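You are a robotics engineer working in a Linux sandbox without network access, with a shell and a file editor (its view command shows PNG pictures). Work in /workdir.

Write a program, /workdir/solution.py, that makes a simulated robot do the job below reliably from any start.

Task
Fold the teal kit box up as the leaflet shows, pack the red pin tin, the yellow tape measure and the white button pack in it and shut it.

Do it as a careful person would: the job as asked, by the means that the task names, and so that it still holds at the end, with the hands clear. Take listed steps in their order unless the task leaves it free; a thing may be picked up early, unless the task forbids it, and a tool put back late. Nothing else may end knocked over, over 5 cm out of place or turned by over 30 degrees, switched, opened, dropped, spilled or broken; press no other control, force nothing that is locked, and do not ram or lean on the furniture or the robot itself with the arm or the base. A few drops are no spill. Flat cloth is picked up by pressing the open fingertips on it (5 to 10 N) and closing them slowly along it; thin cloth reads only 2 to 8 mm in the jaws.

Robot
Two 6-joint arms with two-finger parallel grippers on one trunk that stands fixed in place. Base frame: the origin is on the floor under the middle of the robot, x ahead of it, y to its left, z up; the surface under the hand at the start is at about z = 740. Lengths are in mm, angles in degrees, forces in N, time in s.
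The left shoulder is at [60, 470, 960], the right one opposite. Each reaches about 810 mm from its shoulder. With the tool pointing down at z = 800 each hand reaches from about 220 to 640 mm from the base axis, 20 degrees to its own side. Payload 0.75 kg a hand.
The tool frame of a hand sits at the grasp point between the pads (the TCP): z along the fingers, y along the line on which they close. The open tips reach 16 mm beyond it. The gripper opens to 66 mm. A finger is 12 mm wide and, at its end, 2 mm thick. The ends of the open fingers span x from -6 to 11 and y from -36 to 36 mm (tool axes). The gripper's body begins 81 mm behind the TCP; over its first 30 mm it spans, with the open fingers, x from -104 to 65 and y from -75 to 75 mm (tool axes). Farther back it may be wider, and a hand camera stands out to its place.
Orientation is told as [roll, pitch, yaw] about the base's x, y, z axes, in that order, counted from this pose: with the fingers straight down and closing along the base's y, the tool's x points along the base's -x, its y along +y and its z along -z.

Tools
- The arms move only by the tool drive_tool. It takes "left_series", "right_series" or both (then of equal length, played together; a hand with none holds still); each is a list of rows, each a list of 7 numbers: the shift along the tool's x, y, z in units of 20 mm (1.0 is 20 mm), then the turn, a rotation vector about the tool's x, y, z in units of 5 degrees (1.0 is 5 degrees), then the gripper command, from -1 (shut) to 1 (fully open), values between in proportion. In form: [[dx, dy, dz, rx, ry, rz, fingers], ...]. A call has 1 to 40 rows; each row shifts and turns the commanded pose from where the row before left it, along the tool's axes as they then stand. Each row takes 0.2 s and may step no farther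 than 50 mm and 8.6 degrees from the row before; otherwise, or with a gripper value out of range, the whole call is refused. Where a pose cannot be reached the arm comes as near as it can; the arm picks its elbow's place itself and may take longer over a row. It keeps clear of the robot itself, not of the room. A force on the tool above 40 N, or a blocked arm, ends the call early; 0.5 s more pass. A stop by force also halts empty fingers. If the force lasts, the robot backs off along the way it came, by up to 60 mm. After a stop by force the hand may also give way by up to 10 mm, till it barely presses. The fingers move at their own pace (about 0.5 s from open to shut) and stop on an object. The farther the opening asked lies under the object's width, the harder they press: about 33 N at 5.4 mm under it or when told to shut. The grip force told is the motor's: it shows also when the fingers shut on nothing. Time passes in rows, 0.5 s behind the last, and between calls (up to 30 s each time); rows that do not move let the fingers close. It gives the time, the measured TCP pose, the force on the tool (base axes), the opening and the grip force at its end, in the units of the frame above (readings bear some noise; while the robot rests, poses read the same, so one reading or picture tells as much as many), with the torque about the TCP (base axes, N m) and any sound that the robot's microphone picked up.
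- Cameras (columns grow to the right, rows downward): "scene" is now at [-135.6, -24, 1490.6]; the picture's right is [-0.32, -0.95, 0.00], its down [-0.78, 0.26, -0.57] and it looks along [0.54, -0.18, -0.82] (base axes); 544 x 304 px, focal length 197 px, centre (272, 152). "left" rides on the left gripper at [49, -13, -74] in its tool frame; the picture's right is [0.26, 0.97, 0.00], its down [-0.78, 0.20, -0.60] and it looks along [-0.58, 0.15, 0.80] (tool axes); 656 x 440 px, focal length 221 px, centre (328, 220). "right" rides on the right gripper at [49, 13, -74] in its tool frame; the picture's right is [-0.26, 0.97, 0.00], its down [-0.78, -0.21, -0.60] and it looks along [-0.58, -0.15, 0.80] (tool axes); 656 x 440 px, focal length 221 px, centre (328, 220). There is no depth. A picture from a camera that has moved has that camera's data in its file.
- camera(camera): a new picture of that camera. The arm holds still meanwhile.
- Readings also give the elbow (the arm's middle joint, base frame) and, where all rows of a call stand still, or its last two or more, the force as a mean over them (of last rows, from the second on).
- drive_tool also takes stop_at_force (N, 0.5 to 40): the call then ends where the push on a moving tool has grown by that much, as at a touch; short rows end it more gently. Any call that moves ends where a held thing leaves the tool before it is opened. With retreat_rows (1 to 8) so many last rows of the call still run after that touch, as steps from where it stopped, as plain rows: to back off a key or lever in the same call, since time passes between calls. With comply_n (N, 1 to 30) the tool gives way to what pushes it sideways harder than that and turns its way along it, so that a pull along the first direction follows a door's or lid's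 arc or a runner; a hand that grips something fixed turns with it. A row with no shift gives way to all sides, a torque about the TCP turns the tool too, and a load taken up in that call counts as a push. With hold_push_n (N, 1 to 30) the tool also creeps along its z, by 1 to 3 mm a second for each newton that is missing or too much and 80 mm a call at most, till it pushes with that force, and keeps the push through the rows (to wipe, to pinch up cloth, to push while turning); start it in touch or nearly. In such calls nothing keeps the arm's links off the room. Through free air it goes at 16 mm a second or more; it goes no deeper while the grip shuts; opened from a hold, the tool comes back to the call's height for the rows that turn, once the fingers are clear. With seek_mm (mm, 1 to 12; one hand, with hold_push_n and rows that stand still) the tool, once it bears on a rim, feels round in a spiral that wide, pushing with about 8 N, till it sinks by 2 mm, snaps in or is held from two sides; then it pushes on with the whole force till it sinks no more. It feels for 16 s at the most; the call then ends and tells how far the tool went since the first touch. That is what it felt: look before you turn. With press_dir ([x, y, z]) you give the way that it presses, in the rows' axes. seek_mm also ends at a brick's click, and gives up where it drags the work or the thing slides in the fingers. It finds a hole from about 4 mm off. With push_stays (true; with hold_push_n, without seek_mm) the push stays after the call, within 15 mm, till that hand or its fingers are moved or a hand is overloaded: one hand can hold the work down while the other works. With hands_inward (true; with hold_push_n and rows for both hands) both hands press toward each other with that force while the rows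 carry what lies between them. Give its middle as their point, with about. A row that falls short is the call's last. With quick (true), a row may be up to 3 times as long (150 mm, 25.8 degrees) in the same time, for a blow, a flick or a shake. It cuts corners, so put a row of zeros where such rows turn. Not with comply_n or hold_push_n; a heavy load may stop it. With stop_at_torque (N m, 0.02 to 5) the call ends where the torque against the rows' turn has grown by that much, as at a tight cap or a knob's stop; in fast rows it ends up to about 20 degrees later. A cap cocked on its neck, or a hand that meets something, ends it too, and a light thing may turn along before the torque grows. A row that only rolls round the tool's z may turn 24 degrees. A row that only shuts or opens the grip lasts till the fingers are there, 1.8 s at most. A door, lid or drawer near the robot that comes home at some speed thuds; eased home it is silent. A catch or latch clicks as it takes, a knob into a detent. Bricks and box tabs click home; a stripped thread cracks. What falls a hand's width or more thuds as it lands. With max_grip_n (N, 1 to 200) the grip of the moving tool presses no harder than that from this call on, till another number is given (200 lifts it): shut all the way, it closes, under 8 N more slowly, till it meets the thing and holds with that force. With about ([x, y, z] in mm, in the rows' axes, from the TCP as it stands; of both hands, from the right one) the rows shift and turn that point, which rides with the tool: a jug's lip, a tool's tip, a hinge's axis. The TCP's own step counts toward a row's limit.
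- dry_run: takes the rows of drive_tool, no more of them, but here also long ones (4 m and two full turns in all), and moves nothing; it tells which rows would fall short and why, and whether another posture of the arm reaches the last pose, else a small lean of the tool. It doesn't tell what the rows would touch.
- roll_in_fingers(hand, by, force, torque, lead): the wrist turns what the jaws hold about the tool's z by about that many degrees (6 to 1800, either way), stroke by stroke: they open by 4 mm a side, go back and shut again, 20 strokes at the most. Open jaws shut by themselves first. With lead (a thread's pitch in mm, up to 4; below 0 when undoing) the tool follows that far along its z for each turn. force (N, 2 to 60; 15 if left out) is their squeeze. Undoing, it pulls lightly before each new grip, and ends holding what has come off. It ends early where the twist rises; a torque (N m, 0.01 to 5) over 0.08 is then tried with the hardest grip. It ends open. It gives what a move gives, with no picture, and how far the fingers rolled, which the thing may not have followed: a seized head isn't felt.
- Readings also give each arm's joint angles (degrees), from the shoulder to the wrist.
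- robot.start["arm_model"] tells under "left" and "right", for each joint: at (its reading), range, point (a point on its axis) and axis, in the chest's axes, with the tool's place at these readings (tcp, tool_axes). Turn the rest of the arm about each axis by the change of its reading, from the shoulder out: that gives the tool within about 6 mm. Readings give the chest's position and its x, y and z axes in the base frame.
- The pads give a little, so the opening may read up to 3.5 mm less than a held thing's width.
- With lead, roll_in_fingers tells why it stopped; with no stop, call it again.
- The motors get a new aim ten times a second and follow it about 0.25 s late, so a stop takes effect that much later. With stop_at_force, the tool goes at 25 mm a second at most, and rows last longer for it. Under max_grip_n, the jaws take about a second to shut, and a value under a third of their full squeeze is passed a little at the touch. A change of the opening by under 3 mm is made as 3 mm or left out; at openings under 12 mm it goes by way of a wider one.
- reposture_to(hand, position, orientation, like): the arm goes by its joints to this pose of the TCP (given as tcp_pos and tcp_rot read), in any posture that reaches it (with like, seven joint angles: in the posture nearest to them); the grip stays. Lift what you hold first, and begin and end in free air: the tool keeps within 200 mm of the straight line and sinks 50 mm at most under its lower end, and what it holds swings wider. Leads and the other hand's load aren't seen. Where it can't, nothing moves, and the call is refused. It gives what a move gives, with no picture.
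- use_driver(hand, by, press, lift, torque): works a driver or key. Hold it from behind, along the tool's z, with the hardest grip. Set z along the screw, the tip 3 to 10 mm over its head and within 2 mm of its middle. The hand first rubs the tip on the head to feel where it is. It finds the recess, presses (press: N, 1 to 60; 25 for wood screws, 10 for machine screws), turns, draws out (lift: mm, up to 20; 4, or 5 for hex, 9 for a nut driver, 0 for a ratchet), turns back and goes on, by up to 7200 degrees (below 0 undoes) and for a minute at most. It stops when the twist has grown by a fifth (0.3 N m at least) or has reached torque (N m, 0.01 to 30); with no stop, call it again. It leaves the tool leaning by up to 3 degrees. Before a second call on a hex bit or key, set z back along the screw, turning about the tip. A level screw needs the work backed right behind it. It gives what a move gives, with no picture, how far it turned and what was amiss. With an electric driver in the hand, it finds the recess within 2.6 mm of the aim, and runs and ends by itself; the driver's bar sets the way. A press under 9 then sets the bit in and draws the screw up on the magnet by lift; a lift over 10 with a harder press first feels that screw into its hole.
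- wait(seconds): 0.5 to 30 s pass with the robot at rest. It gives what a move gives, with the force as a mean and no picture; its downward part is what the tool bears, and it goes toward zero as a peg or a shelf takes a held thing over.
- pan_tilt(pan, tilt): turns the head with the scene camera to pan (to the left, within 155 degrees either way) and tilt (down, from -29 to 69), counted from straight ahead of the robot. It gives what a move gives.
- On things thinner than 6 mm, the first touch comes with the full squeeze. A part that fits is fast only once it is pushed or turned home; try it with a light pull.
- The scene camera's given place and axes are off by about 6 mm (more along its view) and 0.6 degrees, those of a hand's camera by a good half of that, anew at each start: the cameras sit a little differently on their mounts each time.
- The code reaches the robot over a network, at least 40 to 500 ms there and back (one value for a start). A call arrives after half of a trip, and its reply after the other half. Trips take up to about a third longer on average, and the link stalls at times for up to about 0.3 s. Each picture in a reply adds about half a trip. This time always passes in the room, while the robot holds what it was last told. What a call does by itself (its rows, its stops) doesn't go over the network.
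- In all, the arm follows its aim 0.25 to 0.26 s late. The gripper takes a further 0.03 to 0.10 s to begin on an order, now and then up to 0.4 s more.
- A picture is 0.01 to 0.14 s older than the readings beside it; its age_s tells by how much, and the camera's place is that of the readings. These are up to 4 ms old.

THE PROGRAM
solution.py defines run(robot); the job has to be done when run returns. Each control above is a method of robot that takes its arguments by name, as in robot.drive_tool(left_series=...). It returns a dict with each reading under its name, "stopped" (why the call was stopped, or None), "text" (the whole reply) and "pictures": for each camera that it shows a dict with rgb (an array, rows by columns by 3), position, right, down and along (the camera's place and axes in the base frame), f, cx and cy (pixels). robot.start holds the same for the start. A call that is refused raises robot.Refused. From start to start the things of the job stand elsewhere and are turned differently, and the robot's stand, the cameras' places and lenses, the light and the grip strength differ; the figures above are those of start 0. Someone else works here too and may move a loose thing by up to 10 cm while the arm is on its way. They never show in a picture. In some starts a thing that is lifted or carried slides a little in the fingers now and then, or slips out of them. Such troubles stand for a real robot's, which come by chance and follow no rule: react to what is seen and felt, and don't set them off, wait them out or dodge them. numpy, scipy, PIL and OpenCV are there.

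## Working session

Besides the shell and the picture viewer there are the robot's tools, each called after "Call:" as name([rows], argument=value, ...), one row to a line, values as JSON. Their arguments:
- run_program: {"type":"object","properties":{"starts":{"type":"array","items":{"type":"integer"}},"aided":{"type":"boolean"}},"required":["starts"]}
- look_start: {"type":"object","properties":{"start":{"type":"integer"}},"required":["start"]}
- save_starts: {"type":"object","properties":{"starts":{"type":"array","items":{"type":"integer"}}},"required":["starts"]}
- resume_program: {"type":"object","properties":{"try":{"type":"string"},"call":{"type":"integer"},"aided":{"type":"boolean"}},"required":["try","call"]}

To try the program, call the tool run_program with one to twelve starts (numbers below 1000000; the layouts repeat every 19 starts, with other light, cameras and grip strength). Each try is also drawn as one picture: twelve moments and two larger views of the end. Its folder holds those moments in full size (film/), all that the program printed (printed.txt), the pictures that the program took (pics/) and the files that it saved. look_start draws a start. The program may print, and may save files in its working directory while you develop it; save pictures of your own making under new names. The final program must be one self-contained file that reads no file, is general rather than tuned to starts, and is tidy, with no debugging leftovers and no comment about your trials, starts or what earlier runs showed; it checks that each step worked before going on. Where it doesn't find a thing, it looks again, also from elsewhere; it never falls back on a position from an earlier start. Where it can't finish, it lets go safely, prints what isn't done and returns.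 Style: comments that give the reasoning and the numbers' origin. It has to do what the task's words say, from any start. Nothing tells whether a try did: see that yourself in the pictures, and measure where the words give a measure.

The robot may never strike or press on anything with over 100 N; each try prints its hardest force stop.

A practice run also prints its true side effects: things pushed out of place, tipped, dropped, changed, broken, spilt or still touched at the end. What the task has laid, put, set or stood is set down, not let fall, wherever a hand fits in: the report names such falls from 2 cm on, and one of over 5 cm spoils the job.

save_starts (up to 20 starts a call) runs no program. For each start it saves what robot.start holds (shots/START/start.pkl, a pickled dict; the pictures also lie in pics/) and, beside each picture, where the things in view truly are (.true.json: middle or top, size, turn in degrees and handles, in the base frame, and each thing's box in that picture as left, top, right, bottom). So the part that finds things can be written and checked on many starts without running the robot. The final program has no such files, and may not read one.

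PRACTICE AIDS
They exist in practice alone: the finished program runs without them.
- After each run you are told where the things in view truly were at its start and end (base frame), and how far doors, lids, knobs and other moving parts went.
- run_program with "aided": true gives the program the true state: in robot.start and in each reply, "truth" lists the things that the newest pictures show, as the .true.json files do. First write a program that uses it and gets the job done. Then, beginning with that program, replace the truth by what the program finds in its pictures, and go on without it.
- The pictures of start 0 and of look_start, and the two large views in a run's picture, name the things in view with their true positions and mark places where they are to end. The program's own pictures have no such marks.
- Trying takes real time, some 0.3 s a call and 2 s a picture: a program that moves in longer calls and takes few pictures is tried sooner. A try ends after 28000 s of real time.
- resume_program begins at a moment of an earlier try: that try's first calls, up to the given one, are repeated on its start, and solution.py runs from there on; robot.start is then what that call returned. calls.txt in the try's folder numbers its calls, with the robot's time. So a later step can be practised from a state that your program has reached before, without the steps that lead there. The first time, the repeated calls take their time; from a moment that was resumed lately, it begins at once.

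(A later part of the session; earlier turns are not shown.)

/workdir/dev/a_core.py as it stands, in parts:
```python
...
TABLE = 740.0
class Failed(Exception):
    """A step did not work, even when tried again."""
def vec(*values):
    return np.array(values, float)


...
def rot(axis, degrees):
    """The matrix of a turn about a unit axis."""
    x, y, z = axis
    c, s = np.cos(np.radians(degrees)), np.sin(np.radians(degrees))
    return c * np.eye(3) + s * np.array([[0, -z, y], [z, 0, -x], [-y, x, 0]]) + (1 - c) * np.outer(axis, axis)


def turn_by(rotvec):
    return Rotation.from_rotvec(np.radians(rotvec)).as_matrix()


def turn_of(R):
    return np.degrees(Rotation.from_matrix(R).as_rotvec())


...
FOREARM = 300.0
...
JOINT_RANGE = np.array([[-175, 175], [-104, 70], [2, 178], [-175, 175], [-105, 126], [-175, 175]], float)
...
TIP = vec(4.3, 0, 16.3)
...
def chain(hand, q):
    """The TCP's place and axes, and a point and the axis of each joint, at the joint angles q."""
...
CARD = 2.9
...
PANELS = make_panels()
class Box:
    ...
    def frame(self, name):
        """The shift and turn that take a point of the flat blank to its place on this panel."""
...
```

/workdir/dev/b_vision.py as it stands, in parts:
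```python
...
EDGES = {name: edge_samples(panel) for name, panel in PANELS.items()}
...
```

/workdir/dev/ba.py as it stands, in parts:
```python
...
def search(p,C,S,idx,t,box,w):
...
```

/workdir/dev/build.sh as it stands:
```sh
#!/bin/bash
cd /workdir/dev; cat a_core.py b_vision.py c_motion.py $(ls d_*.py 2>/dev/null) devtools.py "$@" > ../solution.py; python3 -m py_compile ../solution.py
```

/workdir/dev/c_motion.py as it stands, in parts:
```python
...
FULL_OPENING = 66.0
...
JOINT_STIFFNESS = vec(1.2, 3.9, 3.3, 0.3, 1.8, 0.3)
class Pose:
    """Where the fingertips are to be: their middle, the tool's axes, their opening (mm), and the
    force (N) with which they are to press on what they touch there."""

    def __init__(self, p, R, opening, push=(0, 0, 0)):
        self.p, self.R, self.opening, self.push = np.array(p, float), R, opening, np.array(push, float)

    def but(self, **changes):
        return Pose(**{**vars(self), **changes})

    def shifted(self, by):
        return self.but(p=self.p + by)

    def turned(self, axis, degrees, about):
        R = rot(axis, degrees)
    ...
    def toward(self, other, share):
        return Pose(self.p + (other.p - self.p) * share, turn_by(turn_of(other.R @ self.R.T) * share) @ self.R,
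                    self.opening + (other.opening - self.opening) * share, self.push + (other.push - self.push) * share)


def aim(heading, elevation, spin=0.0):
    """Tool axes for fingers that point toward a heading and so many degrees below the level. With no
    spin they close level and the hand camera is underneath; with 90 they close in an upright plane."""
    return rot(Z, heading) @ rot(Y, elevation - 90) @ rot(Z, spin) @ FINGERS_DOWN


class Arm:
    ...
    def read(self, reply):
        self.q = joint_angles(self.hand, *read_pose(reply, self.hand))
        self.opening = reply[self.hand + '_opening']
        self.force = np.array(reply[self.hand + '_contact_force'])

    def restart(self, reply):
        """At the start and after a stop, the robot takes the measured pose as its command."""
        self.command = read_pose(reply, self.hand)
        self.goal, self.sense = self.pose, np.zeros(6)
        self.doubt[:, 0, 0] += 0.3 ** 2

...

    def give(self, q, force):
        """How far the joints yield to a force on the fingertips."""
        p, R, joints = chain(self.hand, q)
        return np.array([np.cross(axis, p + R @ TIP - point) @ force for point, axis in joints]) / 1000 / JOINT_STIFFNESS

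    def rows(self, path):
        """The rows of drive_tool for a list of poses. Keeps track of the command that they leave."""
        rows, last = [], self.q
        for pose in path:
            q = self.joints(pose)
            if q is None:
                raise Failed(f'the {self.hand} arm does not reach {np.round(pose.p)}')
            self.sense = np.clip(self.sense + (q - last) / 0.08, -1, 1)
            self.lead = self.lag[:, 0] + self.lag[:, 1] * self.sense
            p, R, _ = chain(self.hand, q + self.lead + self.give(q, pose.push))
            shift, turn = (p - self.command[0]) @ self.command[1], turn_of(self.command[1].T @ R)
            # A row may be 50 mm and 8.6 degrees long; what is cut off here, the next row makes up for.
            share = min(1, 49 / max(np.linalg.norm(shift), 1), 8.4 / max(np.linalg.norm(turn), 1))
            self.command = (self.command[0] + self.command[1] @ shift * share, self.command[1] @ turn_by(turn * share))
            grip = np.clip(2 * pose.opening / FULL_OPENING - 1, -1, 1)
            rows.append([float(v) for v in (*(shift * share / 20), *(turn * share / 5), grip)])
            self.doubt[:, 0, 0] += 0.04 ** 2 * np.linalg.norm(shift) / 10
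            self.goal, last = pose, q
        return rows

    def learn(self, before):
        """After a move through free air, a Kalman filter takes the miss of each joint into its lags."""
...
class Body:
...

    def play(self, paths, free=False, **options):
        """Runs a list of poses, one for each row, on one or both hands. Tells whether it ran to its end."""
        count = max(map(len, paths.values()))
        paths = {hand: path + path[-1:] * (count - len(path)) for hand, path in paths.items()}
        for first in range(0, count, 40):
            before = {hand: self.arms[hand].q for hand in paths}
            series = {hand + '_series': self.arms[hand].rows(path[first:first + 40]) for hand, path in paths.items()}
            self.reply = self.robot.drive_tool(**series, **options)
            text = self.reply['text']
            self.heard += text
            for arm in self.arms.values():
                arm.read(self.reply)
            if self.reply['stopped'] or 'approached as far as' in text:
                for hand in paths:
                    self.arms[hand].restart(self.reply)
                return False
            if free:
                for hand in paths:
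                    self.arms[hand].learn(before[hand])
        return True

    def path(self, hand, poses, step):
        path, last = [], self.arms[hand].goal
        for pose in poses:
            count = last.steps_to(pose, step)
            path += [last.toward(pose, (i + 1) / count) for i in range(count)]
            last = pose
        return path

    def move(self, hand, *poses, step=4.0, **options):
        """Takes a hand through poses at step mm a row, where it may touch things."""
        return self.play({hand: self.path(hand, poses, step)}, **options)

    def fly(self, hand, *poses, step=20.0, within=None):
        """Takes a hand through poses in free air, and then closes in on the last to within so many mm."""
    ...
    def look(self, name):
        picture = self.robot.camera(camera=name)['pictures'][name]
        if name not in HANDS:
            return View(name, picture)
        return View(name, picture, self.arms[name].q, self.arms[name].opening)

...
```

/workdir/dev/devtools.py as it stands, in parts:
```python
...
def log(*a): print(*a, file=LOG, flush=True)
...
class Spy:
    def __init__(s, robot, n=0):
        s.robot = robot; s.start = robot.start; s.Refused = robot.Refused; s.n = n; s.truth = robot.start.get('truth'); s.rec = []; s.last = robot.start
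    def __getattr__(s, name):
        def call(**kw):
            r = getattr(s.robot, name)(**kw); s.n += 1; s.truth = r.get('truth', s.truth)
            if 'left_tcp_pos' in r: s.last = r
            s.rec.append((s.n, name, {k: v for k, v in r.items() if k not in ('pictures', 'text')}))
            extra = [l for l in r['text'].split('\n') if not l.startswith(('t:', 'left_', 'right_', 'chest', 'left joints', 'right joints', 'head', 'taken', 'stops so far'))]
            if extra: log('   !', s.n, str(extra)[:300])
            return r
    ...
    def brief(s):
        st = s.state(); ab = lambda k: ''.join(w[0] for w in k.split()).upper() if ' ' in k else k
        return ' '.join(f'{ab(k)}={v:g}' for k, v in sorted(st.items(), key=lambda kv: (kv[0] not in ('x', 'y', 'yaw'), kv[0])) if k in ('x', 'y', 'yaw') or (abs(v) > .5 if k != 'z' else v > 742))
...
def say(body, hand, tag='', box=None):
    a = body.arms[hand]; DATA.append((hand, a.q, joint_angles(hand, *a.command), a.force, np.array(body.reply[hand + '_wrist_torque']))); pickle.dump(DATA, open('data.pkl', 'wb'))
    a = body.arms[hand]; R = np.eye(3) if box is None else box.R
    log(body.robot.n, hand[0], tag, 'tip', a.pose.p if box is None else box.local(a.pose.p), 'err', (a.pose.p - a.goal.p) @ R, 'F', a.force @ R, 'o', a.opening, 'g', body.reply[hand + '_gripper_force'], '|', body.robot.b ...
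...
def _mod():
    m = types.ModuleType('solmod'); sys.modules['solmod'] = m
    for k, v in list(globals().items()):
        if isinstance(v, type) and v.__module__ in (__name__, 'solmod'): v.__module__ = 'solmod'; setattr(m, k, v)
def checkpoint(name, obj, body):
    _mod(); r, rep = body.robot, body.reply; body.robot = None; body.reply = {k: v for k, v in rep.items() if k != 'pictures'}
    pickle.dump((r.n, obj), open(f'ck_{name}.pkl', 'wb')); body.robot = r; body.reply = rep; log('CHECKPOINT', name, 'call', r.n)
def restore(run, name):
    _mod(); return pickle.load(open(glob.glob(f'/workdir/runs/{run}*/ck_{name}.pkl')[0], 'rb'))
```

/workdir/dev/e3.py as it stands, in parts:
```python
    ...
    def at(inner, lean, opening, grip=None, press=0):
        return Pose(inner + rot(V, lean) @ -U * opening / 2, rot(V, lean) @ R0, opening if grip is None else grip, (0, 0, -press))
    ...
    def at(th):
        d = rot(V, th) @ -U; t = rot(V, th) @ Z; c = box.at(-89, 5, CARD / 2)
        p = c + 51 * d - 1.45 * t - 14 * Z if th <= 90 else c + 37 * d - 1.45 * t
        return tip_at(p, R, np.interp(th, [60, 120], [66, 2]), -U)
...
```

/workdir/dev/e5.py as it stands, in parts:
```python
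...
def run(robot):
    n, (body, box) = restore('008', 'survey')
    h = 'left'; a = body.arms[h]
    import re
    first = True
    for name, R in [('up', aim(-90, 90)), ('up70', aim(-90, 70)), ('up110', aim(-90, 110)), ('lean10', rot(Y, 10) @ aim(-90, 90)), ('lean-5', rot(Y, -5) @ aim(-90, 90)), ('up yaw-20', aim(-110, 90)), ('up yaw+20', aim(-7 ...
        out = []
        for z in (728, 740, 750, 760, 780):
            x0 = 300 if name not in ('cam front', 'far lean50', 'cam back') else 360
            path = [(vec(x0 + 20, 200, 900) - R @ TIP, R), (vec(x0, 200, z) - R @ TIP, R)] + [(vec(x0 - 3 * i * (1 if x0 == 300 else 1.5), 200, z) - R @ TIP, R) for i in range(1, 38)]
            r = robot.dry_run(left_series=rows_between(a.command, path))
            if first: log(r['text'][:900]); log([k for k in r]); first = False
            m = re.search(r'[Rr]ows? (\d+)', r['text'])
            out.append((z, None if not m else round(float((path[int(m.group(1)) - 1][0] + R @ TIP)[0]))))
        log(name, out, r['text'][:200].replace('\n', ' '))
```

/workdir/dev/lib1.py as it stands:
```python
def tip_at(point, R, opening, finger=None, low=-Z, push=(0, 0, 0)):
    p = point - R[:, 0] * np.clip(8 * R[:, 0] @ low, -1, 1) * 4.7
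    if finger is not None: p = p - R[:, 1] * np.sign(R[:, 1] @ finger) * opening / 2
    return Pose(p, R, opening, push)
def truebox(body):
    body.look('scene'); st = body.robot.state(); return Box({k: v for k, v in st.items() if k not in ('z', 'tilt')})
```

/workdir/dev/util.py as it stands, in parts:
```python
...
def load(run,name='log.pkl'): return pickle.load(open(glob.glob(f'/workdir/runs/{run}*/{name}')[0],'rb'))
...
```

```bash
cd /workdir/dev
cat > d_1room.py <<'EOF'


# ---------------------------------------------------------------------------------------------
# Keeping clear. The hand is a few blocks in the tool frame, as (x, |y|, distance behind the tips).
# ---------------------------------------------------------------------------------------------
HAND_BLOCKS = np.array([[[-30, -1, 97], [31, 75, 141]],      # the rail of the fingers
                        [[28, -1, 81], [61, 34, 108]],       # the hand camera
                        [[-108, -1, 111], [-28, 23, 158]],   # the housing opposite to it
                        [[-36, -1, 141], [32, 34, 240]]],    # the wrist
                       float)
# The robot stops its hands where they come nearer to its deck than this x, below this height.
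DECK_EDGE, DECK_TOP = 173.0, 885.0


def finger_block(opening, back):
    """The two corners of a finger's cross-section so far behind its tip; it is a wedge 51 mm long."""
    k = np.clip(back, 0, 51)
    return (np.stack([-4.7 - 0.37 * k, opening / 2 + 0.1 * k, 0 * k], -1),
            np.stack([4.7 + 0.41 * k, opening / 2 + 2.3 + 0.42 * k, 0 * k + 97], -1))


def hand_gap(pose, points):
    """How far the nearest of some points is from a hand."""
    local = (points - pose.p) @ pose.R * [1, 1, -1]
    local[:, 1] = np.abs(local[:, 1])
    gap = np.inf
    for low, high in (finger_block(pose.opening, local[:, 2]), *HAND_BLOCKS):
        beyond = np.maximum(low - local, local - high)
        distance = np.linalg.norm(np.maximum(beyond, 0), axis=1) + np.minimum(beyond.max(1), 0)
        gap = min(gap, distance.min(initial=np.inf))
    return gap


BLOCK_POINTS = np.array([(x, y, -back) for low, high in HAND_BLOCKS for x in (low[0], high[0])
                         for y in (-high[1], 0, high[1]) for back in (low[2], high[2])])


def hand_points(pose):
    """The corners of a hand's blocks and of its fingers' broad ends."""
    y = pose.opening / 2 + 24
    fingers = [(x, s * y, -51) for x in (-24, 26) for s in (1, -1)]
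    return pose.p + np.vstack([BLOCK_POINTS, fingers]) @ pose.R.T


def deck_gap(points):
    return np.maximum(points[:, 0] - DECK_EDGE, points[:, 2] - DECK_TOP).min()


def box_points(box, without=()):
    """Points along the edges of the box's panels."""
    frames = [(box.frame(name), EDGES[name][0]) for name in PANELS if name not in without]
    return np.vstack([p + points @ R.T for (p, R), points in frames])


def raised(points):
    return points[points[:, 2] > TABLE + 8]


def arm_room(arm, pose, obstacles):
    """The least margin (mm) that a pose leaves to the joints' limits, the table, the deck and some points."""
    q = arm.cal.joints(pose.p, pose.R)
    if q is None:
        return -100.0
    # A joint's degree counts as 3 mm; 4 degrees stay in hand for sag and pressing.
    reach = 3 * (np.minimum(q - JOINT_RANGE[:, 0], JOINT_RANGE[:, 1] - q).min() - 4)
    p, R, joints = chain(arm.hand, q + arm.give(q, pose.push))
    corners = hand_points(pose)
    as_read = hand_points(pose.but(p=p + R @ TIP, R=R))
    elbow, wrist = joints[2][0], joints[3][0]
    along = np.clip((obstacles - wrist) @ (elbow - wrist) / FOREARM ** 2, 0, 1)
    forearm = np.linalg.norm(obstacles - wrist - along[:, None] * (elbow - wrist), axis=1).min(initial=np.inf) - 40
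    return min(reach, corners[:, 2].min() - TABLE - 6, deck_gap(corners) + 3, deck_gap(as_read), forearm,
               hand_gap(pose, obstacles))


def hands_room(a, b):
    """The margin between two hands; the robot itself keeps them some 15 mm apart."""
    return min(hand_gap(a, hand_points(b)), hand_gap(b, hand_points(a))) - 20
EOF
cat > d_2stroke.py <<'EOF'


# ---------------------------------------------------------------------------------------------
# Folding a flap with one hand. One fingertip pins the card just inside the crease, the other takes
# the flap's edge, and the hand leans over about the first; so the blank is not pushed about.
# ---------------------------------------------------------------------------------------------
# A crease that was bent to an angle springs back to SET_SHARE of what lay beyond SET_FROM degrees.
SET_SHARE, SET_FROM = 0.735, 25.7
# At a greater lean the rail of the fingers would come down on the card.
MOST_LEAN = 50.0


def bend_for(angle):
    return angle / SET_SHARE + SET_FROM


def flap_length(name):
    panel = PANELS[name]
    return np.max((panel.outline - panel.crease[:2]) @ panel.outward[:2])


def opening_for(bend, lean, inset, length):
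    """The opening at which the outer finger holds a flap at an angle, by its face or else by its tip."""
    c, s = np.cos(np.radians(lean)), np.sin(np.radians(lean))
    crease = vec(inset * c - CARD / 2 * s, -inset * s - CARD / 2 * c)
    along = vec(np.cos(np.radians(bend - lean)), np.sin(np.radians(bend - lean)))
    root = crease + CARD / 2 * vec(along[1], -along[0])
    edge = root + length * along
    tip = root + along * min(length, -root[1] / max(along[1], 0.01))
    return max(edge[0] - 0.1 * edge[1], tip[0])


class Stroke:
    """The poses of one stroke on a flap, at a place along its crease, to bend it at most to an angle."""

    def __init__(self, box, name, along, heading, bend):
        panel, length, now = PANELS[name], flap_length(name), max(box[name], 0.0)
        self.outward, self.axis = box.R @ panel.outward, box.R @ panel.axis
        sin, cos = np.sin(np.radians(now)), np.cos(np.radians(now))
        # The outer tip has to come down beyond the flap's edge, which is less sure when it is raised.
        inset = min(FULL_OPENING - length * cos - 4 - 4 * sin, 42)
        self.pin = box.at(*(panel.crease + along * panel.axis - inset * panel.outward)[:2], CARD)
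        self.upright = aim(box['yaw'] + heading, 90)
        self.lean = np.interp(inset, [26, 42], [MOST_LEAN, 40])
        self.start = self.pose(-np.degrees(CARD / FULL_OPENING), FULL_OPENING, 0)
        # While the flap is flat to the finger, its edge sticks where it is and is carried round.
        # From about 45 degrees (friction is about 1) it slides, and shutting the fingers folds it on.
        steps = []
        for lean in np.linspace(0, self.lean, 11):
            slant = np.degrees(np.arcsin(min(sin + inset / length * np.sin(np.radians(lean)), np.sin(np.radians(60)))))
            steps.append((np.clip(lean + slant, now, max(bend, now)), lean))
        self.folds = slant > 50
        if self.folds:
            steps += [(b, self.lean) for b in np.arange(bend, steps[-1][0], -6)[::-1]]
        self.bend = steps[-1][0]
        self.steps = [(b, lean, opening_for(b, lean, inset, length)) for b, lean in steps]

    def pose(self, lean, opening, press, squeeze=0.0):
        turn = rot(self.axis, lean)
        return Pose(self.pin + turn @ self.outward * opening / 2, turn @ self.upright, opening - squeeze, -press * Z)

    def key_poses(self):
        return [self.start.but(push=-15 * Z)] + [self.pose(lean, w, 12) for _, lean, w in (self.steps[10], self.steps[-1])]
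EOF
cat > e6.py <<'EOF'
def do_stroke(body, h, box, name, along, heading, bend, verbose=True):
    a = body.arms[h]; st = Stroke(box, name, along, heading, bend)
    log('STROKE', name, 'from', round(box[name]), 'plan', round(st.bend), 'inset', round(float((box.at(*PANELS[name].crease[:2]) - st.pin) @ st.outward)), 'room', [round(arm_room(a, p, raised(box_points(box, [name] + [k for k in PANELS if PANELS[k].parent == name])))) for p in st.key_poses()])
    rise = flap_length(name) * np.sin(np.radians(box[name])) + 15
    body.fly(h, st.start.shifted((rise + 25) * Z), st.start.shifted(rise * Z), within=1.2)
    if rise > 25: body.fly(h, st.start.shifted(10 * Z), step=10, within=1.5)
    body.move(h, st.start, st.start.but(push=-15 * Z), step=3)
    w0 = st.steps[0][2]
    if box[name] < 55:
        first = st.pose(0 if box[name] > 5 else -2.5, w0, 15, 12)
        body.play({h: [st.pose(-1, (w0 + 66) / 2, 15, 12)] + [first] * 5}, max_grip_n=9)
    if verbose: say(body, h, f'close w0={w0:.1f}', box)
    path = [st.pose(lean, w, np.interp(b, [0, 50, 90, 130], [15, 11, 12, 17]), 8 if b - lean < 50 else 0) for b, lean, w in st.steps]
    body.move(h, *path[1:11], step=10, max_grip_n=9 if box[name] < 55 else 18); say(body, h, f'lean b={st.steps[10][0]:.0f} w={st.steps[10][2]:.1f}', box)
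    if st.folds:
        body.move(h, *path[11:], path[-1], path[-1], step=10, max_grip_n=18); say(body, h, f'fold b={st.bend:.0f} w={st.steps[-1][2]:.1f}', box)
    back = [st.pose(lean, w, 8) for b, lean, w in st.steps[:9:-2]] if st.folds else []
    w = st.steps[10][2]
    body.move(h, *back, st.pose(st.lean - 22, min(66, w + 6), 6), st.pose(st.lean - 32, 66, 0), st.pose(5, 66, 0).shifted(8 * Z), step=10)
    body.fly(h, st.pose(0, 66, 0).shifted(80 * Z)); body.look(h)
    new = truebox(body); log('   ->', body.robot.brief())
    return new
def fold(body, h, box, name, along, heading, want):
    bend = bend_for(want)
    for i in range(6):
        before = box[name]; st = Stroke(box, name, along, heading, bend)
        box = do_stroke(body, h, box, name, along, heading, bend)
        if box[name] > want - 4: break
        if before > 60: bend = min(bend + (want - box[name]) / SET_SHARE, 172)
    return box
def run(robot):
    n, (body, box) = restore('008', 'survey'); body.robot = Spy(robot, n)
    box = truebox(body)
    body.fly('left', Pose((380, 200, 900), aim(-90, 90), 66))
    box = fold(body, 'left', box, 'far', 0, -90, 87)
    box = fold(body, 'left', box, 'near', 0, -90, 87)
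    checkpoint('end', (body, box), body)
EOF
./build.sh lib1.py e6.py
```

```text
(no output)
```

Call:
resume_program(try="008_start16", call=20, aided=true)

```text
start 16: the program ran to its end; ended at 222 s after 111 calls; force stops 0; side effects: none; picture: runs/017_start16/film.png
truly, at the start (base frame, mm): teal kit box middle [385.0, 117.0, 741.0], turned -4.0 degrees; red pin tin middle [295.0, -157.0, 759.0], turned -118.0 degrees; teal kit box inside top [385.0, 119.0, 743.0], turned -4.0 degrees; yellow tape measure middle [372.0, -203.0, 758.0], turned -141.0 degrees; white button pack middle [449.0, -249.0, 759.0], turned -125.0 degrees; teal kit box left side middle [270.0, 126.0, 741.0], turned to 0.0 degrees (shut 90.0, open 0.0); teal kit box left front ear middle [263.0, 24.0, 741.0], turned to -0.0 degrees (shut 90.0, open 0.0); teal kit box left back ear middle [278.0, 227.0, 741.0], turned to 0.0 degrees (shut 90.0, open 0.0); teal kit box front wall middle [377.0, 15.0, 741.0], turned to -0.0 degrees (shut 90.0, open 0.0); notions board middle [372.0, -203.0, 744.0], turned -121.0 degrees; teal kit box inner wall middle [373.0, -42.0, 741.0], turned to -0.0 degrees (shut 90.0, open 0.0); teal kit box wall top middle [375.0, -14.0, 741.0], turned to -0.0 degrees (shut 90.0, open 0.0); teal kit box back wall middle [393.0, 219.0, 741.0], turned to -0.0 degrees (shut 90.0, open 0.0); teal kit box left lid wing middle [296.0, 327.0, 741.0], turned to 0.0 degrees (shut 90.0, open 0.0); teal kit box right side middle [499.0, 108.0, 741.0], turned to 0.0 degrees (shut 90.0, open 0.0); teal kit box lid middle [400.0, 316.0, 741.0], turned to 0.0 degrees (shut 90.0, open 0.0)
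truly, at the end (base frame, mm): teal kit box middle [321.0, 120.0, 742.0], turned -1.0 degrees; red pin tin middle [295.0, -157.0, 759.0], turned -118.0 degrees; teal kit box inside top [321.0, 121.0, 743.0], turned -1.0 degrees; yellow tape measure middle [372.0, -203.0, 758.0], turned -141.0 degrees; white button pack middle [449.0, -249.0, 759.0], turned -125.0 degrees; teal kit box left side middle [207.0, 123.0, 742.0], turned to 0.1 degrees (shut 90.0, open 0.0); teal kit box left front ear middle [204.0, 20.0, 742.0], turned to 0.1 degrees (shut 90.0, open 0.0); teal kit box left back ear middle [209.0, 224.0, 742.0], turned to 0.1 degrees (shut 90.0, open 0.0); teal kit box front wall middle [319.0, 17.0, 742.0], turned to 0.0 degrees (shut 90.0, open 0.0); teal kit box wall top middle [318.0, -11.0, 742.0], turned to -0.0 degrees (shut 90.0, open 0.0); teal kit box back wall middle [324.0, 222.0, 742.0], turned to 0.0 degrees (shut 90.0, open 0.0); teal kit box inner wall middle [317.0, -40.0, 742.0], turned to -0.0 degrees (shut 90.0, open 0.0); teal kit box left lid wing middle [222.0, 325.0, 742.0], turned to 0.0 degrees (shut 90.0, open 0.0); teal kit box right side middle [417.0, 117.0, 766.0], turned to 75.6 degrees (shut 90.0, open 0.0); teal kit box right front ear middle [415.0, 15.0, 766.0], turned to -1.1 degrees (shut 90.0, open 0.0); teal kit box lid middle [326.0, 319.0, 742.0], turned to -0.0 degrees (shut 90.0, open 0.0)
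truly, parts that move: teal kit box left side turns from 90 (shut) to 0 (open) degrees: 0 at the start, 0 to 0.1 on the way, 0.1 at the end; teal kit box left front ear turns from 90 (shut) to 0 (open) degrees: -0 at the start, -0 to 0.1 on the way, 0.1 at the end; teal kit box left back ear turns from 90 (shut) to 0 (open) degrees: 0 at the start, 0 to 0.1 on the way, 0.1 at the end; teal kit box front wall turns from 90 (shut) to 0 (open) degrees: -0 at the start, -0 to 0.1 on the way, 0 at the end; teal kit box inner wall turns from 90 (shut) to 0 (open) degrees: -0 at the start, -0 to -0 on the way, -0 at the end; teal kit box wall top turns from 90 (shut) to 0 (open) degrees: -0 at the start, -0 to -0 on the way, -0 at the end; teal kit box back wall turns from 90 (shut) to 0 (open) degrees: -0 at the start, -0 to -0 on the way, 0 at the end; teal kit box left lid wing turns from 90 (shut) to 0 (open) degrees: 0 at the start, 0 to 0 on the way, 0 at the end
```

```bash
cd /workdir/dev; ./lg "" 220
```

```text
/workdir/runs/017_start16
STROKE far from 0 plan 60 inset 11 room [16, 11, 11]
29 l close w0=62.3 tip [110.5 -0. 1.3] err [1.4 -0. -0.3] F [-1.2 1.1 14.2] o 61.3 g 5.6 | x=386 y=117 yaw=-4
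30 l lean b=60 w=56.7 tip [92.1 3.2 22.3] err [-4.1 3.2 -2.4] F [-0.4 -0.7 13.9] o 48.7 g 0.0 | x=381 y=118 yaw=-3 far=1.9
 -> x=380 y=117 yaw=-3 far=1.9
STROKE far from 2 plan 61 inset 11 room [21, 11, 11]
41 l close w0=62.0 tip [110.7 0.2 1.3] err [1.6 0.2 -0.3] F [-3.6 1.5 18.2] o 60.8 g 7.9 | x=381 y=117 yaw=-3 far=1.9
42 l lean b=61 w=56.2 tip [94. 4.2 22.7] err [-2.1 4.2 -1.7] F [4.3 -4.8 12.4] o 49.9 g 0.1 | x=371 y=119 yaw=-1 far=10
 -> x=371 y=119 yaw=-2 far=10
STROKE far from 10 plan 70 inset 11 room [28, 11, 11]
49 l close w0=61.0 tip [108.8 2.2 2.6] err [0.4 2.2 -0.3] F [10.3 -5.7 10.6] o 58.8 g 7.9 | x=370 y=120 yaw=-2 far=12.8
50 l lean b=70 w=53.8 tip [94.2 4.4 22.2] err [-1. 4.4 -1.3] F [1.7 -1.3 14.8] o 47.8 g 7.5 | x=359 y=120 yaw=-1 far=54.1
 -> x=358 y=119 yaw=-1 far=23.4
STROKE far from 23 plan 87 inset 14 room [37, 11, 11]
59 l close w0=59.2 tip [104.9 1.3 2.4] err [-0.1 1.3 -0.5] F [2.9 -0.8 8.1] o 52.1 g 6.5 | x=354 y=120 yaw=-1 far=24.6
60 l lean b=87 w=47.4 tip [90.7 4.4 20.3] err [0.1 4.4 -0.8] F [1.6 -1.4 17.9] o 42.4 g 8.0 | x=345 y=122 yaw=0 far=73.6
 -> x=343 y=120 yaw=0 far=35.1
STROKE far from 35 plan 144 inset 18 room [44, 11, 6]
68 l close w0=57.9 tip [98.1 -0.2 2.5] err [-1.9 -0.2 -0.4] F [3.1 -1.4 11.4] o 48.2 g 5.9 | x=341 y=122 yaw=0 far=43.6
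69 l lean b=108 w=36.2 tip [87.3 2.3 19.5] err [4.6 2.3 2.8] F [5.9 -4.2 18.5] o 38.5 g 7.5 | x=333 y=124 yaw=0 far=88.9
70 l fold b=144 w=10.9 tip [78.3 5.5 7.2] err [3.8 5.5 0.2] F [5.6 -0.4 20.2] o 8.8 g 0.1 | x=333 y=124 yaw=1 far=127.1
 -> x=327 y=120 yaw=-1 far=67.4
STROKE far from 67 plan 144 inset 39 room [44, 19, 14]
77 l close w0=55.1 tip [83.4 0.5 1.] err [0.1 0.5 -0.4] F [-0.3 1. 21.5] o 65.5 g 0.0 | x=327 y=120 yaw=-1 far=67.4
78 l lean b=102 w=52.9 tip [70.5 1.2 21.3] err [0.5 1.2 0.7] F [0.5 -0.1 19.6] o 52.7 g 0.1 | x=327 y=120 yaw=-1 far=102.2
 ! 79 ['stopped in row 10 (left hand): the held thing left the tool; the commanded pose is now the measured one']
79 l fold b=144 w=23.5 tip [63.8 1.8 13.1] err [0. 0. 0.] F [0.6 -1.6 1.9] o 22.9 g 2.2 | x=327 y=120 yaw=-1 far=135.7 FBE=-3.9 FFE=-3.8
 -> x=321 y=120 yaw=-1 far=75.6 FBE=-1.1 FFE=-1.1
STROKE near from 0 plan 60 inset 11 room [-53, 11, 11]
 ! 84 ["left hand out of reach, approached as far as the arm can: row 10 (row 10: the arm would meet the robot's body; short by 5.0 mm and 0.0 degrees)"]
 ! 85 ["left hand out of reach, approached as far as the arm can: row 1 (row 1: the arm would meet the robot's body; short by 6.0 mm and 1.0 degrees)"]
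 ! 86 ["left hand out of reach, approached as far as the arm can: row 1 (row 1: the arm would meet the robot's body; short by 48.0 mm and 3.0 degrees)"]
86 l close w0=62.3 tip [-86.5 1.3 48.6] err [0. 0. 0.] F [3. -3.8 -4.] o 54.6 g 0.0 | x=321 y=120 yaw=-1 far=75.6 FBE=-1.1 FFE=-1.1
 ! 87 ["left hand out of reach, approached as far as the arm can: row 1 (row 1: the arm would meet the robot's body; short by 4.0 mm and 0.0 degrees)"]
87 l lean b=60 w=56.7 tip [-88.1 0. 48.1] err [0. 0. 0.] F [-1.3 0.8 1.7] o 54.6 g 0.1 | x=321 y=120 yaw=-1 far=75.6 FBE=-1.1 FFE=-1.1
 -> x=321 y=120 yaw=-1 far=75.6 FBE=-1.1 FFE=-1.1
STROKE near from 0 plan 60 inset 11 room [-53, 11, 11]
 ! 92 ["left hand out of reach, approached as far as the arm can: row 2 (row 2: the arm would meet the robot's body; short by 28.0 mm and 5.0 degrees)"]
 ! 93 ["left hand out of reach, approached as far as the arm can: row 1 (row 1: the arm would meet the robot's body; short by 20.0 mm and 8.0 degrees)"]
 ! 94 ["left hand out of reach, approached as far as the arm can: row 1 (row 1: the arm would meet the robot's body; short by 45.0 mm and 8.0 degrees)"]
94 l close w0=62.3 tip [-109.1 -7.1 84.6] err [0. 0. 0.] F [2.2 -3.1 -2.3] o 54.2 g 0.0 | x=321 y=120 yaw=-1 far=75.6 FBE=-1.1 FFE=-1.1
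 ! 95 ["left hand out of reach, approached as far as the arm can: row 1 (row 1: the arm would meet the robot's body; short by 17.0 mm and 7.0 degrees)"]
95 l lean b=60 w=56.7 tip [-112.4 -8. 84.5] err [0. 0. 0.] F [2.5 -4.7 -1.8] o 54.2 g 0.1 | x=321 y=120 yaw=-1 far=75.6 FBE=-1.1 FFE=-1.1
 ! 96 ["left hand out of reach, approached as far as the arm can: row 1 (row 1: the arm would meet the robot's body; short by 22.0 mm and 8.0 degrees)"]
 ! 97 ["left hand out of reach, approached as far as the arm can: row 1 (row 1: the arm would meet the robot's body; short by 20.0 mm and 8.0 degrees)"]
 -> x=321 y=120 yaw=-1 far=75.6 FBE=-1.1 FFE=-1.1
STROKE near from 0 plan 60 inset 11 room [-53, 11, 11]
 ! 100 ["left hand out of reach, approached as far as the arm can: row 1 (row 1: the arm would meet the robot's body; short by 22.0 mm and 8.0 degrees)"]
 ! 101 ["left hand out of reach, approached as far as the arm can: row 1 (row 1: the arm would meet the robot's body; short by 22.0 mm and 8.0 degrees)"]
 ! 102 ["left hand out of reach, approached as far as the arm can: row 1 (row 1: the arm would meet the robot's body; short by 48.0 mm and 8.0 degrees)"]
102 l close w0=62.3 tip [-115.3 -7.4 84.8] err [0. 0. 0.] F [3.8 -5.3 -2.9] o 54.0 g 0.0 | x=321 y=120 yaw=-1 far=75.6 FBE=-1.1 FFE=-1.1
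 ! 103 ["left hand out of reach, approached as far as the arm can: row 1 (row 1: the arm would meet the robot's body; short by 22.0 mm and 8.0 degrees)"]
103 l lean b=60 w=56.7 tip [-115.7 -7. 84.9] err [0. 0. 0.] F [3.8 -5. -2.] o 53.9 g 0.0 | x=321 y=120 yaw=-1 far=75.6 FBE=-1.1 FFE=-1.1
 ! 104 ["left hand out of reach, approached as far as the arm can: row 1 (row 1: the arm would meet the robot's body; short by 22.0 mm and 8.0 degrees)"]
 -> x=321 y=120 yaw=-1 far=75.6 FBE=-1.1 FFE=-1.1
STROKE near from 0 plan 60 inset 11 room [-53, 11, 11]
 ! 108 ["left hand out of reach, approached as far as the arm can: row 1 (row 1: the arm would meet the robot's body; short by 16.0 mm and 6.0 degrees)"]
 ! 109 ["left hand out of reach, approached as far as the arm can: row 1 (row 1: the arm would meet the robot's body; short by 15.0 mm and 2.0 degrees)"]
 ! 110 ["left hand out of reach, approached as far as the arm can: row 1 (row 1: the arm would meet the robot's body; short by 49.0 mm and 6.0 degrees)"]
110 l close w0=62.3 tip [-145.8 -14.1 100.4] err [0. 0. 0.] F [-2. 1.5 1.5] o 56.7 g 0.0 | x=321 y=120 yaw=-1 far=75.6 FFE=-1.1
 ! 111 ["left hand out of reach, approached as far as the arm can: row 1 (row 1: the arm would meet the robot's body; short by 16.0 mm and 3.0 degrees)"]
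111 l lean b=60 w=56.7 tip [-145.9 -14.4 99.7] err [0. 0. 0.] F [-0.5 2.4 1.8] o 57.6 g 0.1 | x=321 y=120 yaw=-1 far=75.6 FFE=-1.1
 ! 112 ["left hand out of reach, approached as far as the arm can: row 1 (row 1: the arm would meet the robot's body; short by 15.0 mm and 4.0 degrees)"]
 ! 113 ["left hand out of reach, approached as far as the arm can: row 1 (row 1: the arm would meet the robot's body; short by 8.0 mm and 5.0 degrees)"]
 -> x=321 y=120 yaw=-1 far=75.6 FFE=-1.1
STROKE near from 0 plan 60 inset 11 room [-53, 11, 11]
 ! 116 ["left hand out of reach, approached as far as the arm can: row 1 (row 1: the arm would meet the robot's body; short by 19.0 mm and 4.0 degrees)"]
 ! 117 ["left hand out of reach, approached as far as the arm can: row 1 (row 1: the arm would meet the robot's body; short by 15.0 mm and 2.0 degrees)"]
 ! 118 ["left hand out of reach, approached as far as the arm can: row 1 (row 1: the arm would meet the robot's body; short by 49.0 mm and 6.0 degrees)"]
118 l close w0=62.3 tip [-145.2 -14.7 99.7] err [0. 0. 0.] F [-0.4 1.3 1.2] o 51.8 g 0.0 | x=321 y=120 yaw=-1 far=75.6 FFE=-1.1
 ! 119 ["left hand out of reach, approached as far as the arm can: row 1 (row 1: the arm would meet the robot's body; short by 17.0 mm and 3.0 degrees)"]
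119 l lean b=60 w=56.7 tip [-145.3 -14.3 99.6] err [0. 0. 0.] F [0.3 1.6 1.2] o 51.8 g 0.1 | x=321 y=120 yaw=-1 far=75.6 FFE=-1.1
 ! 120 ["left hand out of reach, approached as far as the arm can: row 1 (row 1: the arm would meet the robot's body; short by 14.0 mm and 4.0 degrees)"]
 ! 121 ["left hand out of reach, approached as far as the arm can: row 1 (row 1: the arm would meet the robot's body; short by 9.0 mm and 5.0 degrees)"]
 -> x=321 y=120 yaw=-1 far=75.6 FFE=-1.1
STROKE near from 0 plan 60 inset 11 room [-53, 11, 11]
 ! 124 ["left hand out of reach, approached as far as the arm can: row 1 (row 1: the arm would meet the robot's body; short by 19.0 mm and 4.0 degrees)"]
 ! 125 ["left hand out of reach, approached as far as the arm can: row 1 (row 1: the arm would meet the robot's body; short by 15.0 mm and 2.0 degrees)"]
 ! 126 ["left hand out of reach, approached as far as the arm can: row 1 (row 1: the arm would meet the robot's body; short by 48.0 mm and 6.0 degrees)"]
126 l close w0=62.3 tip [-145.1 -16.5 99.9] err [0. 0. 0.] F [1. -1.5 0.9] o 53.6 g 0.1 | x=321 y=120 yaw=-1 far=75.6 FBE=-1.1 FFE=-1.1
 ! 127 ["left hand out of reach, approached as far as the arm can: row 1 (row 1: the arm would meet the robot's body; short by 17.0 mm and 3.0 degrees)"]
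127 l lean b=60 w=56.7 tip [-145.1 -16.4 99.8] err [0. 0. 0.] F [0.2 -0.3 0.9] o 53.6 g 0.1 | x=321 y=120 yaw=-1 far=75.6 FBE=-1.1 FFE=-1.1
 ! 128 ["left hand out of reach, approached as far as the arm can: row 1 (row 1: the arm would meet the robot's body; short by 14.0 mm and 4.0 degrees)"]
 ! 129 ["left hand out of reach, approached as far as the arm can: row 1 (row 1: the arm would meet the robot's body; short by 9.0 mm and 5.0 degrees)"]
 -> x=321 y=120 yaw=-1 far=75.6 FFE=-1.1
CHECKPOINT end call 131
```

```bash
cd /workdir/dev; python3 - <<'EOF'
import re
s=open('c_motion.py').read()
s=s.replace('''    force (N) with which they are to press on what they touch there."""

    def __init__(self, p, R, opening, push=(0, 0, 0)):
        self.p, self.R, self.opening, self.push = np.array(p, float), R, opening, np.array(push, float)
''','''    force (N) and moment (N mm) with which they are to bear on what they touch there."""

    def __init__(self, p, R, opening, push=(0, 0, 0), twist=(0, 0, 0)):
        self.p, self.R, self.opening = np.array(p, float), R, opening
        self.push, self.twist = np.array(push, float), np.array(twist, float)
''')
s=s.replace('''        return Pose(self.p + (other.p - self.p) * share, turn_by(turn_of(other.R @ self.R.T) * share) @ self.R,
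                    self.opening + (other.opening - self.opening) * share, self.push + (other.push - self.push) * share)''',
'''        between = {key: value + (vars(other)[key] - value) * share for key, value in vars(self).items()}
        return Pose(**{**between, 'R': turn_by(turn_of(other.R @ self.R.T) * share) @ self.R})''')
s=s.replace('''    def give(self, q, force):
        """How far the joints yield to a force on the fingertips."""
        p, R, joints = chain(self.hand, q)
        return np.array([np.cross(axis, p + R @ TIP - point) @ force for point, axis in joints]) / 1000 / JOINT_STIFFNESS
''','''    def give(self, q, pose):
        """How far the joints yield to the load on the fingertips."""
        p, R, joints = chain(self.hand, q)
        points, axes = np.array(joints).transpose(1, 0, 2)
        return np.sum(axes * (np.cross(p + R @ TIP - points, pose.push) + pose.twist), 1) / 1000 / JOINT_STIFFNESS
''')
s=s.replace("self.give(q, pose.push)","self.give(q, pose)")
old=s[s.index("    def play(self"):s.index("    def path(self")]
new='''    def play(self, paths, free=False, **options):
        """Runs a list of poses, one for each row, on one or both hands. Tells whether it ran to its end."""
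        count, first = max(map(len, paths.values())), 0
        paths = {hand: path + path[-1:] * (count - len(path)) for hand, path in paths.items()}
        while first < count:
            before = {hand: self.arms[hand].q for hand in paths}
            series = {hand + '_series': self.arms[hand].rows(path[first:first + 40]) for hand, path in paths.items()}
            self.reply = self.robot.drive_tool(**series, **options)
            text = self.reply['text']
            self.heard += text
            for arm in self.arms.values():
                arm.read(self.reply)
            if self.reply['stopped'] or 'approached as far as' in text:
                for hand in paths:
                    self.arms[hand].restart(self.reply)
                # A flap that slides off a finger counts as a lost load; that is no reason to stop.
                lost = re.search(r'stopped in row (\\d+).*left the tool', text)
                if not lost or free:
                    return False
                first += max(int(lost.group(1)) - 2, 1)
                continue
            for hand in paths if free else ():
                self.arms[hand].learn(before[hand])
            first += 40
        return True

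'''
s=s.replace(old,new)
open('c_motion.py','w').write(s)
s=open('a_core.py').read()
if 'import re' not in s: s='import re\n\n'+s
open('a_core.py','w').write(s)
s=open('d_1room.py').read().replace("arm.give(q, pose.push)","arm.give(q, pose)"); open('d_1room.py','w').write(s)
s=open('devtools.py').read()
s=s.replace("    _mod(); return pickle.load(open(glob.glob(f'/workdir/runs/{run}*/ck_{name}.pkl')[0], 'rb'))","""    _mod(); n, obj = pickle.load(open(glob.glob(f'/workdir/runs/{run}*/ck_{name}.pkl')[0], 'rb'))
    for o in (obj if isinstance(obj, tuple) else (obj.body,)):
        if isinstance(o, Body):
            for a in o.arms.values(): a.goal = Pose(**vars(a.goal))
    return n, obj""")
s=s.replace("if extra: log('   !', s.n, str(extra)[:300])","""if extra: log('   !', s.n, str(extra)[:200]); s.bad = s.bad + 1 if 'out of reach' in str(extra) else 0
            if s.bad > 2: raise RuntimeError('out of reach')""").replace("s.last = robot.start","s.last = robot.start; s.bad = 0")
open('devtools.py','w').write(s)
s=open('d_2stroke.py').read()
s=s[:s.index('class Stroke')]+'''class Stroke:
    """One stroke on a flap, at a place along its crease."""

    def __init__(self, box, name, along, heading):
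        panel = PANELS[name]
        self.length, self.set = flap_length(name), max(box[name], 0.0)
        self.stiffness = CREASE_STIFFNESS * np.ptp(panel.outline @ panel.axis[:2])
        self.outward, self.axis = box.R @ panel.outward, box.R @ panel.axis
        self.crease = box.at(*(panel.crease + along * panel.axis)[:2], CARD)
        self.upright = aim(box['yaw'] + heading, 90)
        sin, cos = np.sin(np.radians(self.set)), np.cos(np.radians(self.set))
        # The outer tip has to come down beyond the flap's edge, which is less sure when it is raised.
        self.inset = min(FULL_OPENING - self.length * cos - 4 - 4 * sin, 42)
        self.lean = np.interp(self.inset, [26, 42], [MOST_LEAN, 42])
        self.caught = self.length * sin
        self.start = self.pose(-np.degrees(CARD / FULL_OPENING), FULL_OPENING, 0)

    def pose(self, lean, opening, press, bend=0.0):
        turn = rot(self.axis, lean)
        half = turn @ self.outward * opening / 2
        spring = max(bend - max(self.set, SET_SHARE * (bend - SET_FROM)), 0)
        return Pose(self.crease - self.inset * self.outward + half, turn @ self.upright, opening, -press * Z,
                    np.cross(half, press * Z) + self.axis * self.stiffness * spring)

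    def holding(self, lean, bend, press):
        return self.pose(lean, opening_for(bend, lean, self.inset, self.length), press, bend)

    def carried(self, lean):
        """The flap's angle at a lean, while its edge sticks to the finger where it was caught."""
        sine = (self.caught + self.inset * np.sin(np.radians(lean))) / self.length
        return max(self.set, lean + min(np.degrees(np.arcsin(min(sine, 1))), 60))

    def key_poses(self):
        return [self.pose(-2.5, FULL_OPENING, 16), self.holding(self.lean, self.carried(self.lean), 14, ),
                self.holding(self.lean, max(self.carried(self.lean), 140 * (self.set > 30)), 16)]
'''
s=s.replace("# At a greater lean","# A crease's spring (N mm for each degree and each mm of its length).\nCREASE_STIFFNESS = 0.047\n# At a greater lean")
open('d_2stroke.py','w').write(s)
EOF
cat > e6.py <<'EOF'
def do_stroke(body, h, box, name, along, heading, bend, P=17, F=8):
    a = body.arms[h]; st = Stroke(box, name, along, heading)
    room = [round(arm_room(a, p, raised(box_points(box, [name] + [k for k in PANELS if PANELS[k].parent == name])))) for p in st.key_poses()]
    log('STROKE', name, 'from', round(box[name]), 'inset', round(st.inset), 'room', room)
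    if min(room) < -8: raise Failed('room')
    rise = st.caught + 15
    body.fly(h, st.start.shifted((rise + 25) * Z), st.start.shifted(rise * Z), within=1.2)
    if rise > 25: body.fly(h, st.start.shifted(10 * Z), step=10, within=1.5)
    first = -2.5 if st.set < 4 else 0
    body.move(h, st.start, st.pose(first, 66, P), step=3)
    def squeezing(pose): return pose.but(opening=max(pose.opening - 22, 0))
    def slid(lean):
        expected = st.holding(lean, st.carried(lean), P).opening
        st.inset = max(st.inset - max(expected - a.opening - 1, 0) / np.cos(np.radians(lean)), 1)
    if st.set < 52:
        body.play({h: [squeezing(st.holding(first, st.set, P))] * 6}, max_grip_n=F); slid(first); say(body, h, f'close D={st.inset:.1f}', box)
        for lean in (16, 33, st.lean):
            body.move(h, squeezing(st.holding(lean, st.carried(lean), P - lean / 16)), step=12); slid(lean); say(body, h, f'lean {lean} b={st.carried(lean):.0f} D={st.inset:.1f}', box)
            if body.reply[h + '_gripper_force'] < 2: break
        reached = lean + np.degrees(np.arccos(np.clip((a.opening + 1 - st.inset * np.cos(np.radians(lean)) + .1 * st.caught) / st.length, -1, 1)))
        log('   reached', round(reached))
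    else:
        lean = st.lean; reached = st.carried(lean)
        body.move(h, *[st.holding(l, st.carried(l), 13) for l in np.linspace(0, lean, 5)[1:]], step=12, max_grip_n=20)
    path = []
    if reached - lean > 40 and st.set > 28:
        path = [st.holding(lean, b, np.interp(b, [90, 130], [13, 17])) for b in np.arange(bend, reached, -6)[::-1]]
        body.move(h, *path, path[-1], path[-1], step=10, max_grip_n=18); say(body, h, f'fold b={bend:.0f} w={path[-1].opening:.1f}', box)
        st.set = SET_SHARE * (bend - SET_FROM)
    w = st.holding(lean, reached, 0).opening
    back = [st.pose(lean, w, 8)] if path else []
    body.move(h, *back, st.pose(lean - 22, min(66, w + 6), 6), st.pose(max(lean - 32, 5), 66, 0), st.pose(5, 66, 0).shifted(8 * Z), step=10)
    body.fly(h, st.pose(0, 66, 0).shifted(80 * Z)); body.look(h)
    new = truebox(body); log('   ->', body.robot.brief())
    return new
def fold(body, h, box, name, along, heading, want, **kw):
    bend = bend_for(want)
    for i in range(7):
        before = box[name]
        box = do_stroke(body, h, box, name, along, heading, bend, **kw)
        if box[name] > want - 4: break
        if before > 60: bend = min(bend + (want - box[name]) / SET_SHARE, 172)
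    return box
EOF
cat > r.py <<'EOF'
def run(robot):
    n, (body, box) = restore('008', 'survey'); body.robot = Spy(robot, n)
    box = truebox(body)
    body.fly('left', Pose((380, 200, 900), aim(-90, 90), 66))
    box = fold(body, 'left', box, 'far', 0, -90, 87)
    checkpoint('far', (body, box), body)
    box = fold(body, 'left', box, 'near', 0, -90, 87)
    checkpoint('end', (body, box), body)
EOF
./build.sh lib1.py e6.py r.py
```

```text
(no output)
```

Call:
resume_program(try="008_start16", call=20, aided=true)

```text
start 16: the program crashed; ended at 198 s after 85 calls; force stops 0; side effects: none; picture: runs/018_start16/film.png
truly, at the start (base frame, mm): teal kit box middle [385.0, 117.0, 741.0], turned -4.0 degrees; red pin tin middle [295.0, -157.0, 759.0], turned -118.0 degrees; teal kit box inside top [385.0, 119.0, 743.0], turned -4.0 degrees; yellow tape measure middle [372.0, -203.0, 758.0], turned -141.0 degrees; white button pack middle [449.0, -249.0, 759.0], turned -125.0 degrees; teal kit box left side middle [270.0, 126.0, 741.0], turned to 0.0 degrees (shut 90.0, open 0.0); teal kit box left front ear middle [263.0, 24.0, 741.0], turned to -0.0 degrees (shut 90.0, open 0.0); teal kit box left back ear middle [278.0, 227.0, 741.0], turned to 0.0 degrees (shut 90.0, open 0.0); teal kit box front wall middle [377.0, 15.0, 741.0], turned to -0.0 degrees (shut 90.0, open 0.0); notions board middle [372.0, -203.0, 744.0], turned -121.0 degrees; teal kit box inner wall middle [373.0, -42.0, 741.0], turned to -0.0 degrees (shut 90.0, open 0.0); teal kit box wall top middle [375.0, -14.0, 741.0], turned to -0.0 degrees (shut 90.0, open 0.0); teal kit box back wall middle [393.0, 219.0, 741.0], turned to -0.0 degrees (shut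 90.0, open 0.0); teal kit box left lid wing middle [296.0, 327.0, 741.0], turned to 0.0 degrees (shut 90.0, open 0.0); teal kit box right side middle [499.0, 108.0, 741.0], turned to 0.0 degrees (shut 90.0, open 0.0); teal kit box lid middle [400.0, 316.0, 741.0], turned to 0.0 degrees (shut 90.0, open 0.0)
truly, at the end (base frame, mm): teal kit box middle [356.0, 117.0, 742.0], turned -8.0 degrees; red pin tin middle [295.0, -157.0, 759.0], turned -118.0 degrees; teal kit box inside top [357.0, 119.0, 743.0], turned -8.0 degrees; yellow tape measure middle [372.0, -203.0, 758.0], turned -141.0 degrees; white button pack middle [449.0, -249.0, 759.0], turned -125.0 degrees; teal kit box right side middle [449.0, 104.0, 767.0], turned to 79.3 degrees (shut 90.0, open 0.0); teal kit box right front ear middle [437.0, 3.0, 766.0], turned to -2.3 degrees (shut 90.0, open 0.0); teal kit box right back ear middle [464.0, 205.0, 766.0], turned to -2.5 degrees (shut 90.0, open 0.0); teal kit box front wall middle [343.0, 16.0, 742.0], turned to 0.1 degrees (shut 90.0, open 0.0); teal kit box back wall middle [370.0, 218.0, 742.0], turned to 0.0 degrees (shut 90.0, open 0.0); teal kit box wall top middle [339.0, -13.0, 742.0], turned to -0.0 degrees (shut 90.0, open 0.0); box leaflet middle [632.0, 147.0, 873.0], turned -92.0 degrees; teal kit box inner wall middle [335.0, -41.0, 742.0], turned to -0.0 degrees (shut 90.0, open 0.0); teal kit box left side middle [243.0, 133.0, 742.0], turned to 0.1 degrees (shut 90.0, open 0.0); teal kit box right lid wing middle [487.0, 304.0, 742.0], turned to 0.0 degrees (shut 90.0, open 0.0); teal kit box lid middle [383.0, 315.0, 742.0], turned to -0.0 degrees (shut 90.0, open 0.0)
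truly, parts that move: teal kit box left side turns from 90 (shut) to 0 (open) degrees: 0 at the start, 0 to 0.1 on the way, 0.1 at the end; teal kit box left front ear turns from 90 (shut) to 0 (open) degrees: -0 at the start, -0 to 0.2 on the way, 0.2 at the end; teal kit box left back ear turns from 90 (shut) to 0 (open) degrees: 0 at the start, 0 to 0.1 on the way, 0.1 at the end; teal kit box front wall turns from 90 (shut) to 0 (open) degrees: -0 at the start, -0 to 0.1 on the way, 0.1 at the end; teal kit box inner wall turns from 90 (shut) to 0 (open) degrees: -0 at the start, -0 to -0 on the way, -0 at the end; teal kit box wall top turns from 90 (shut) to 0 (open) degrees: -0 at the start, -0 to -0 on the way, -0 at the end; teal kit box back wall turns from 90 (shut) to 0 (open) degrees: -0 at the start, -0 to -0 on the way, 0 at the end; teal kit box left lid wing turns from 90 (shut) to 0 (open) degrees: 0 at the start, 0 to 0 on the way, 0 at the end
Traceback (most recent call last):
  File "solution.py", line 936, in run
    box = fold(body, 'left', box, 'near', 0, -90, 87)
  File "solution.py", line 926, in fold
    box = do_stroke(body, h, box, name, along, heading, bend, **kw)
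  File "solution.py", line 891, in do_stroke
    if min(room) < -8: raise Failed('room')
                       ^^^^^^^^^^^^^^^^^^^^
solmod.Failed: room
```

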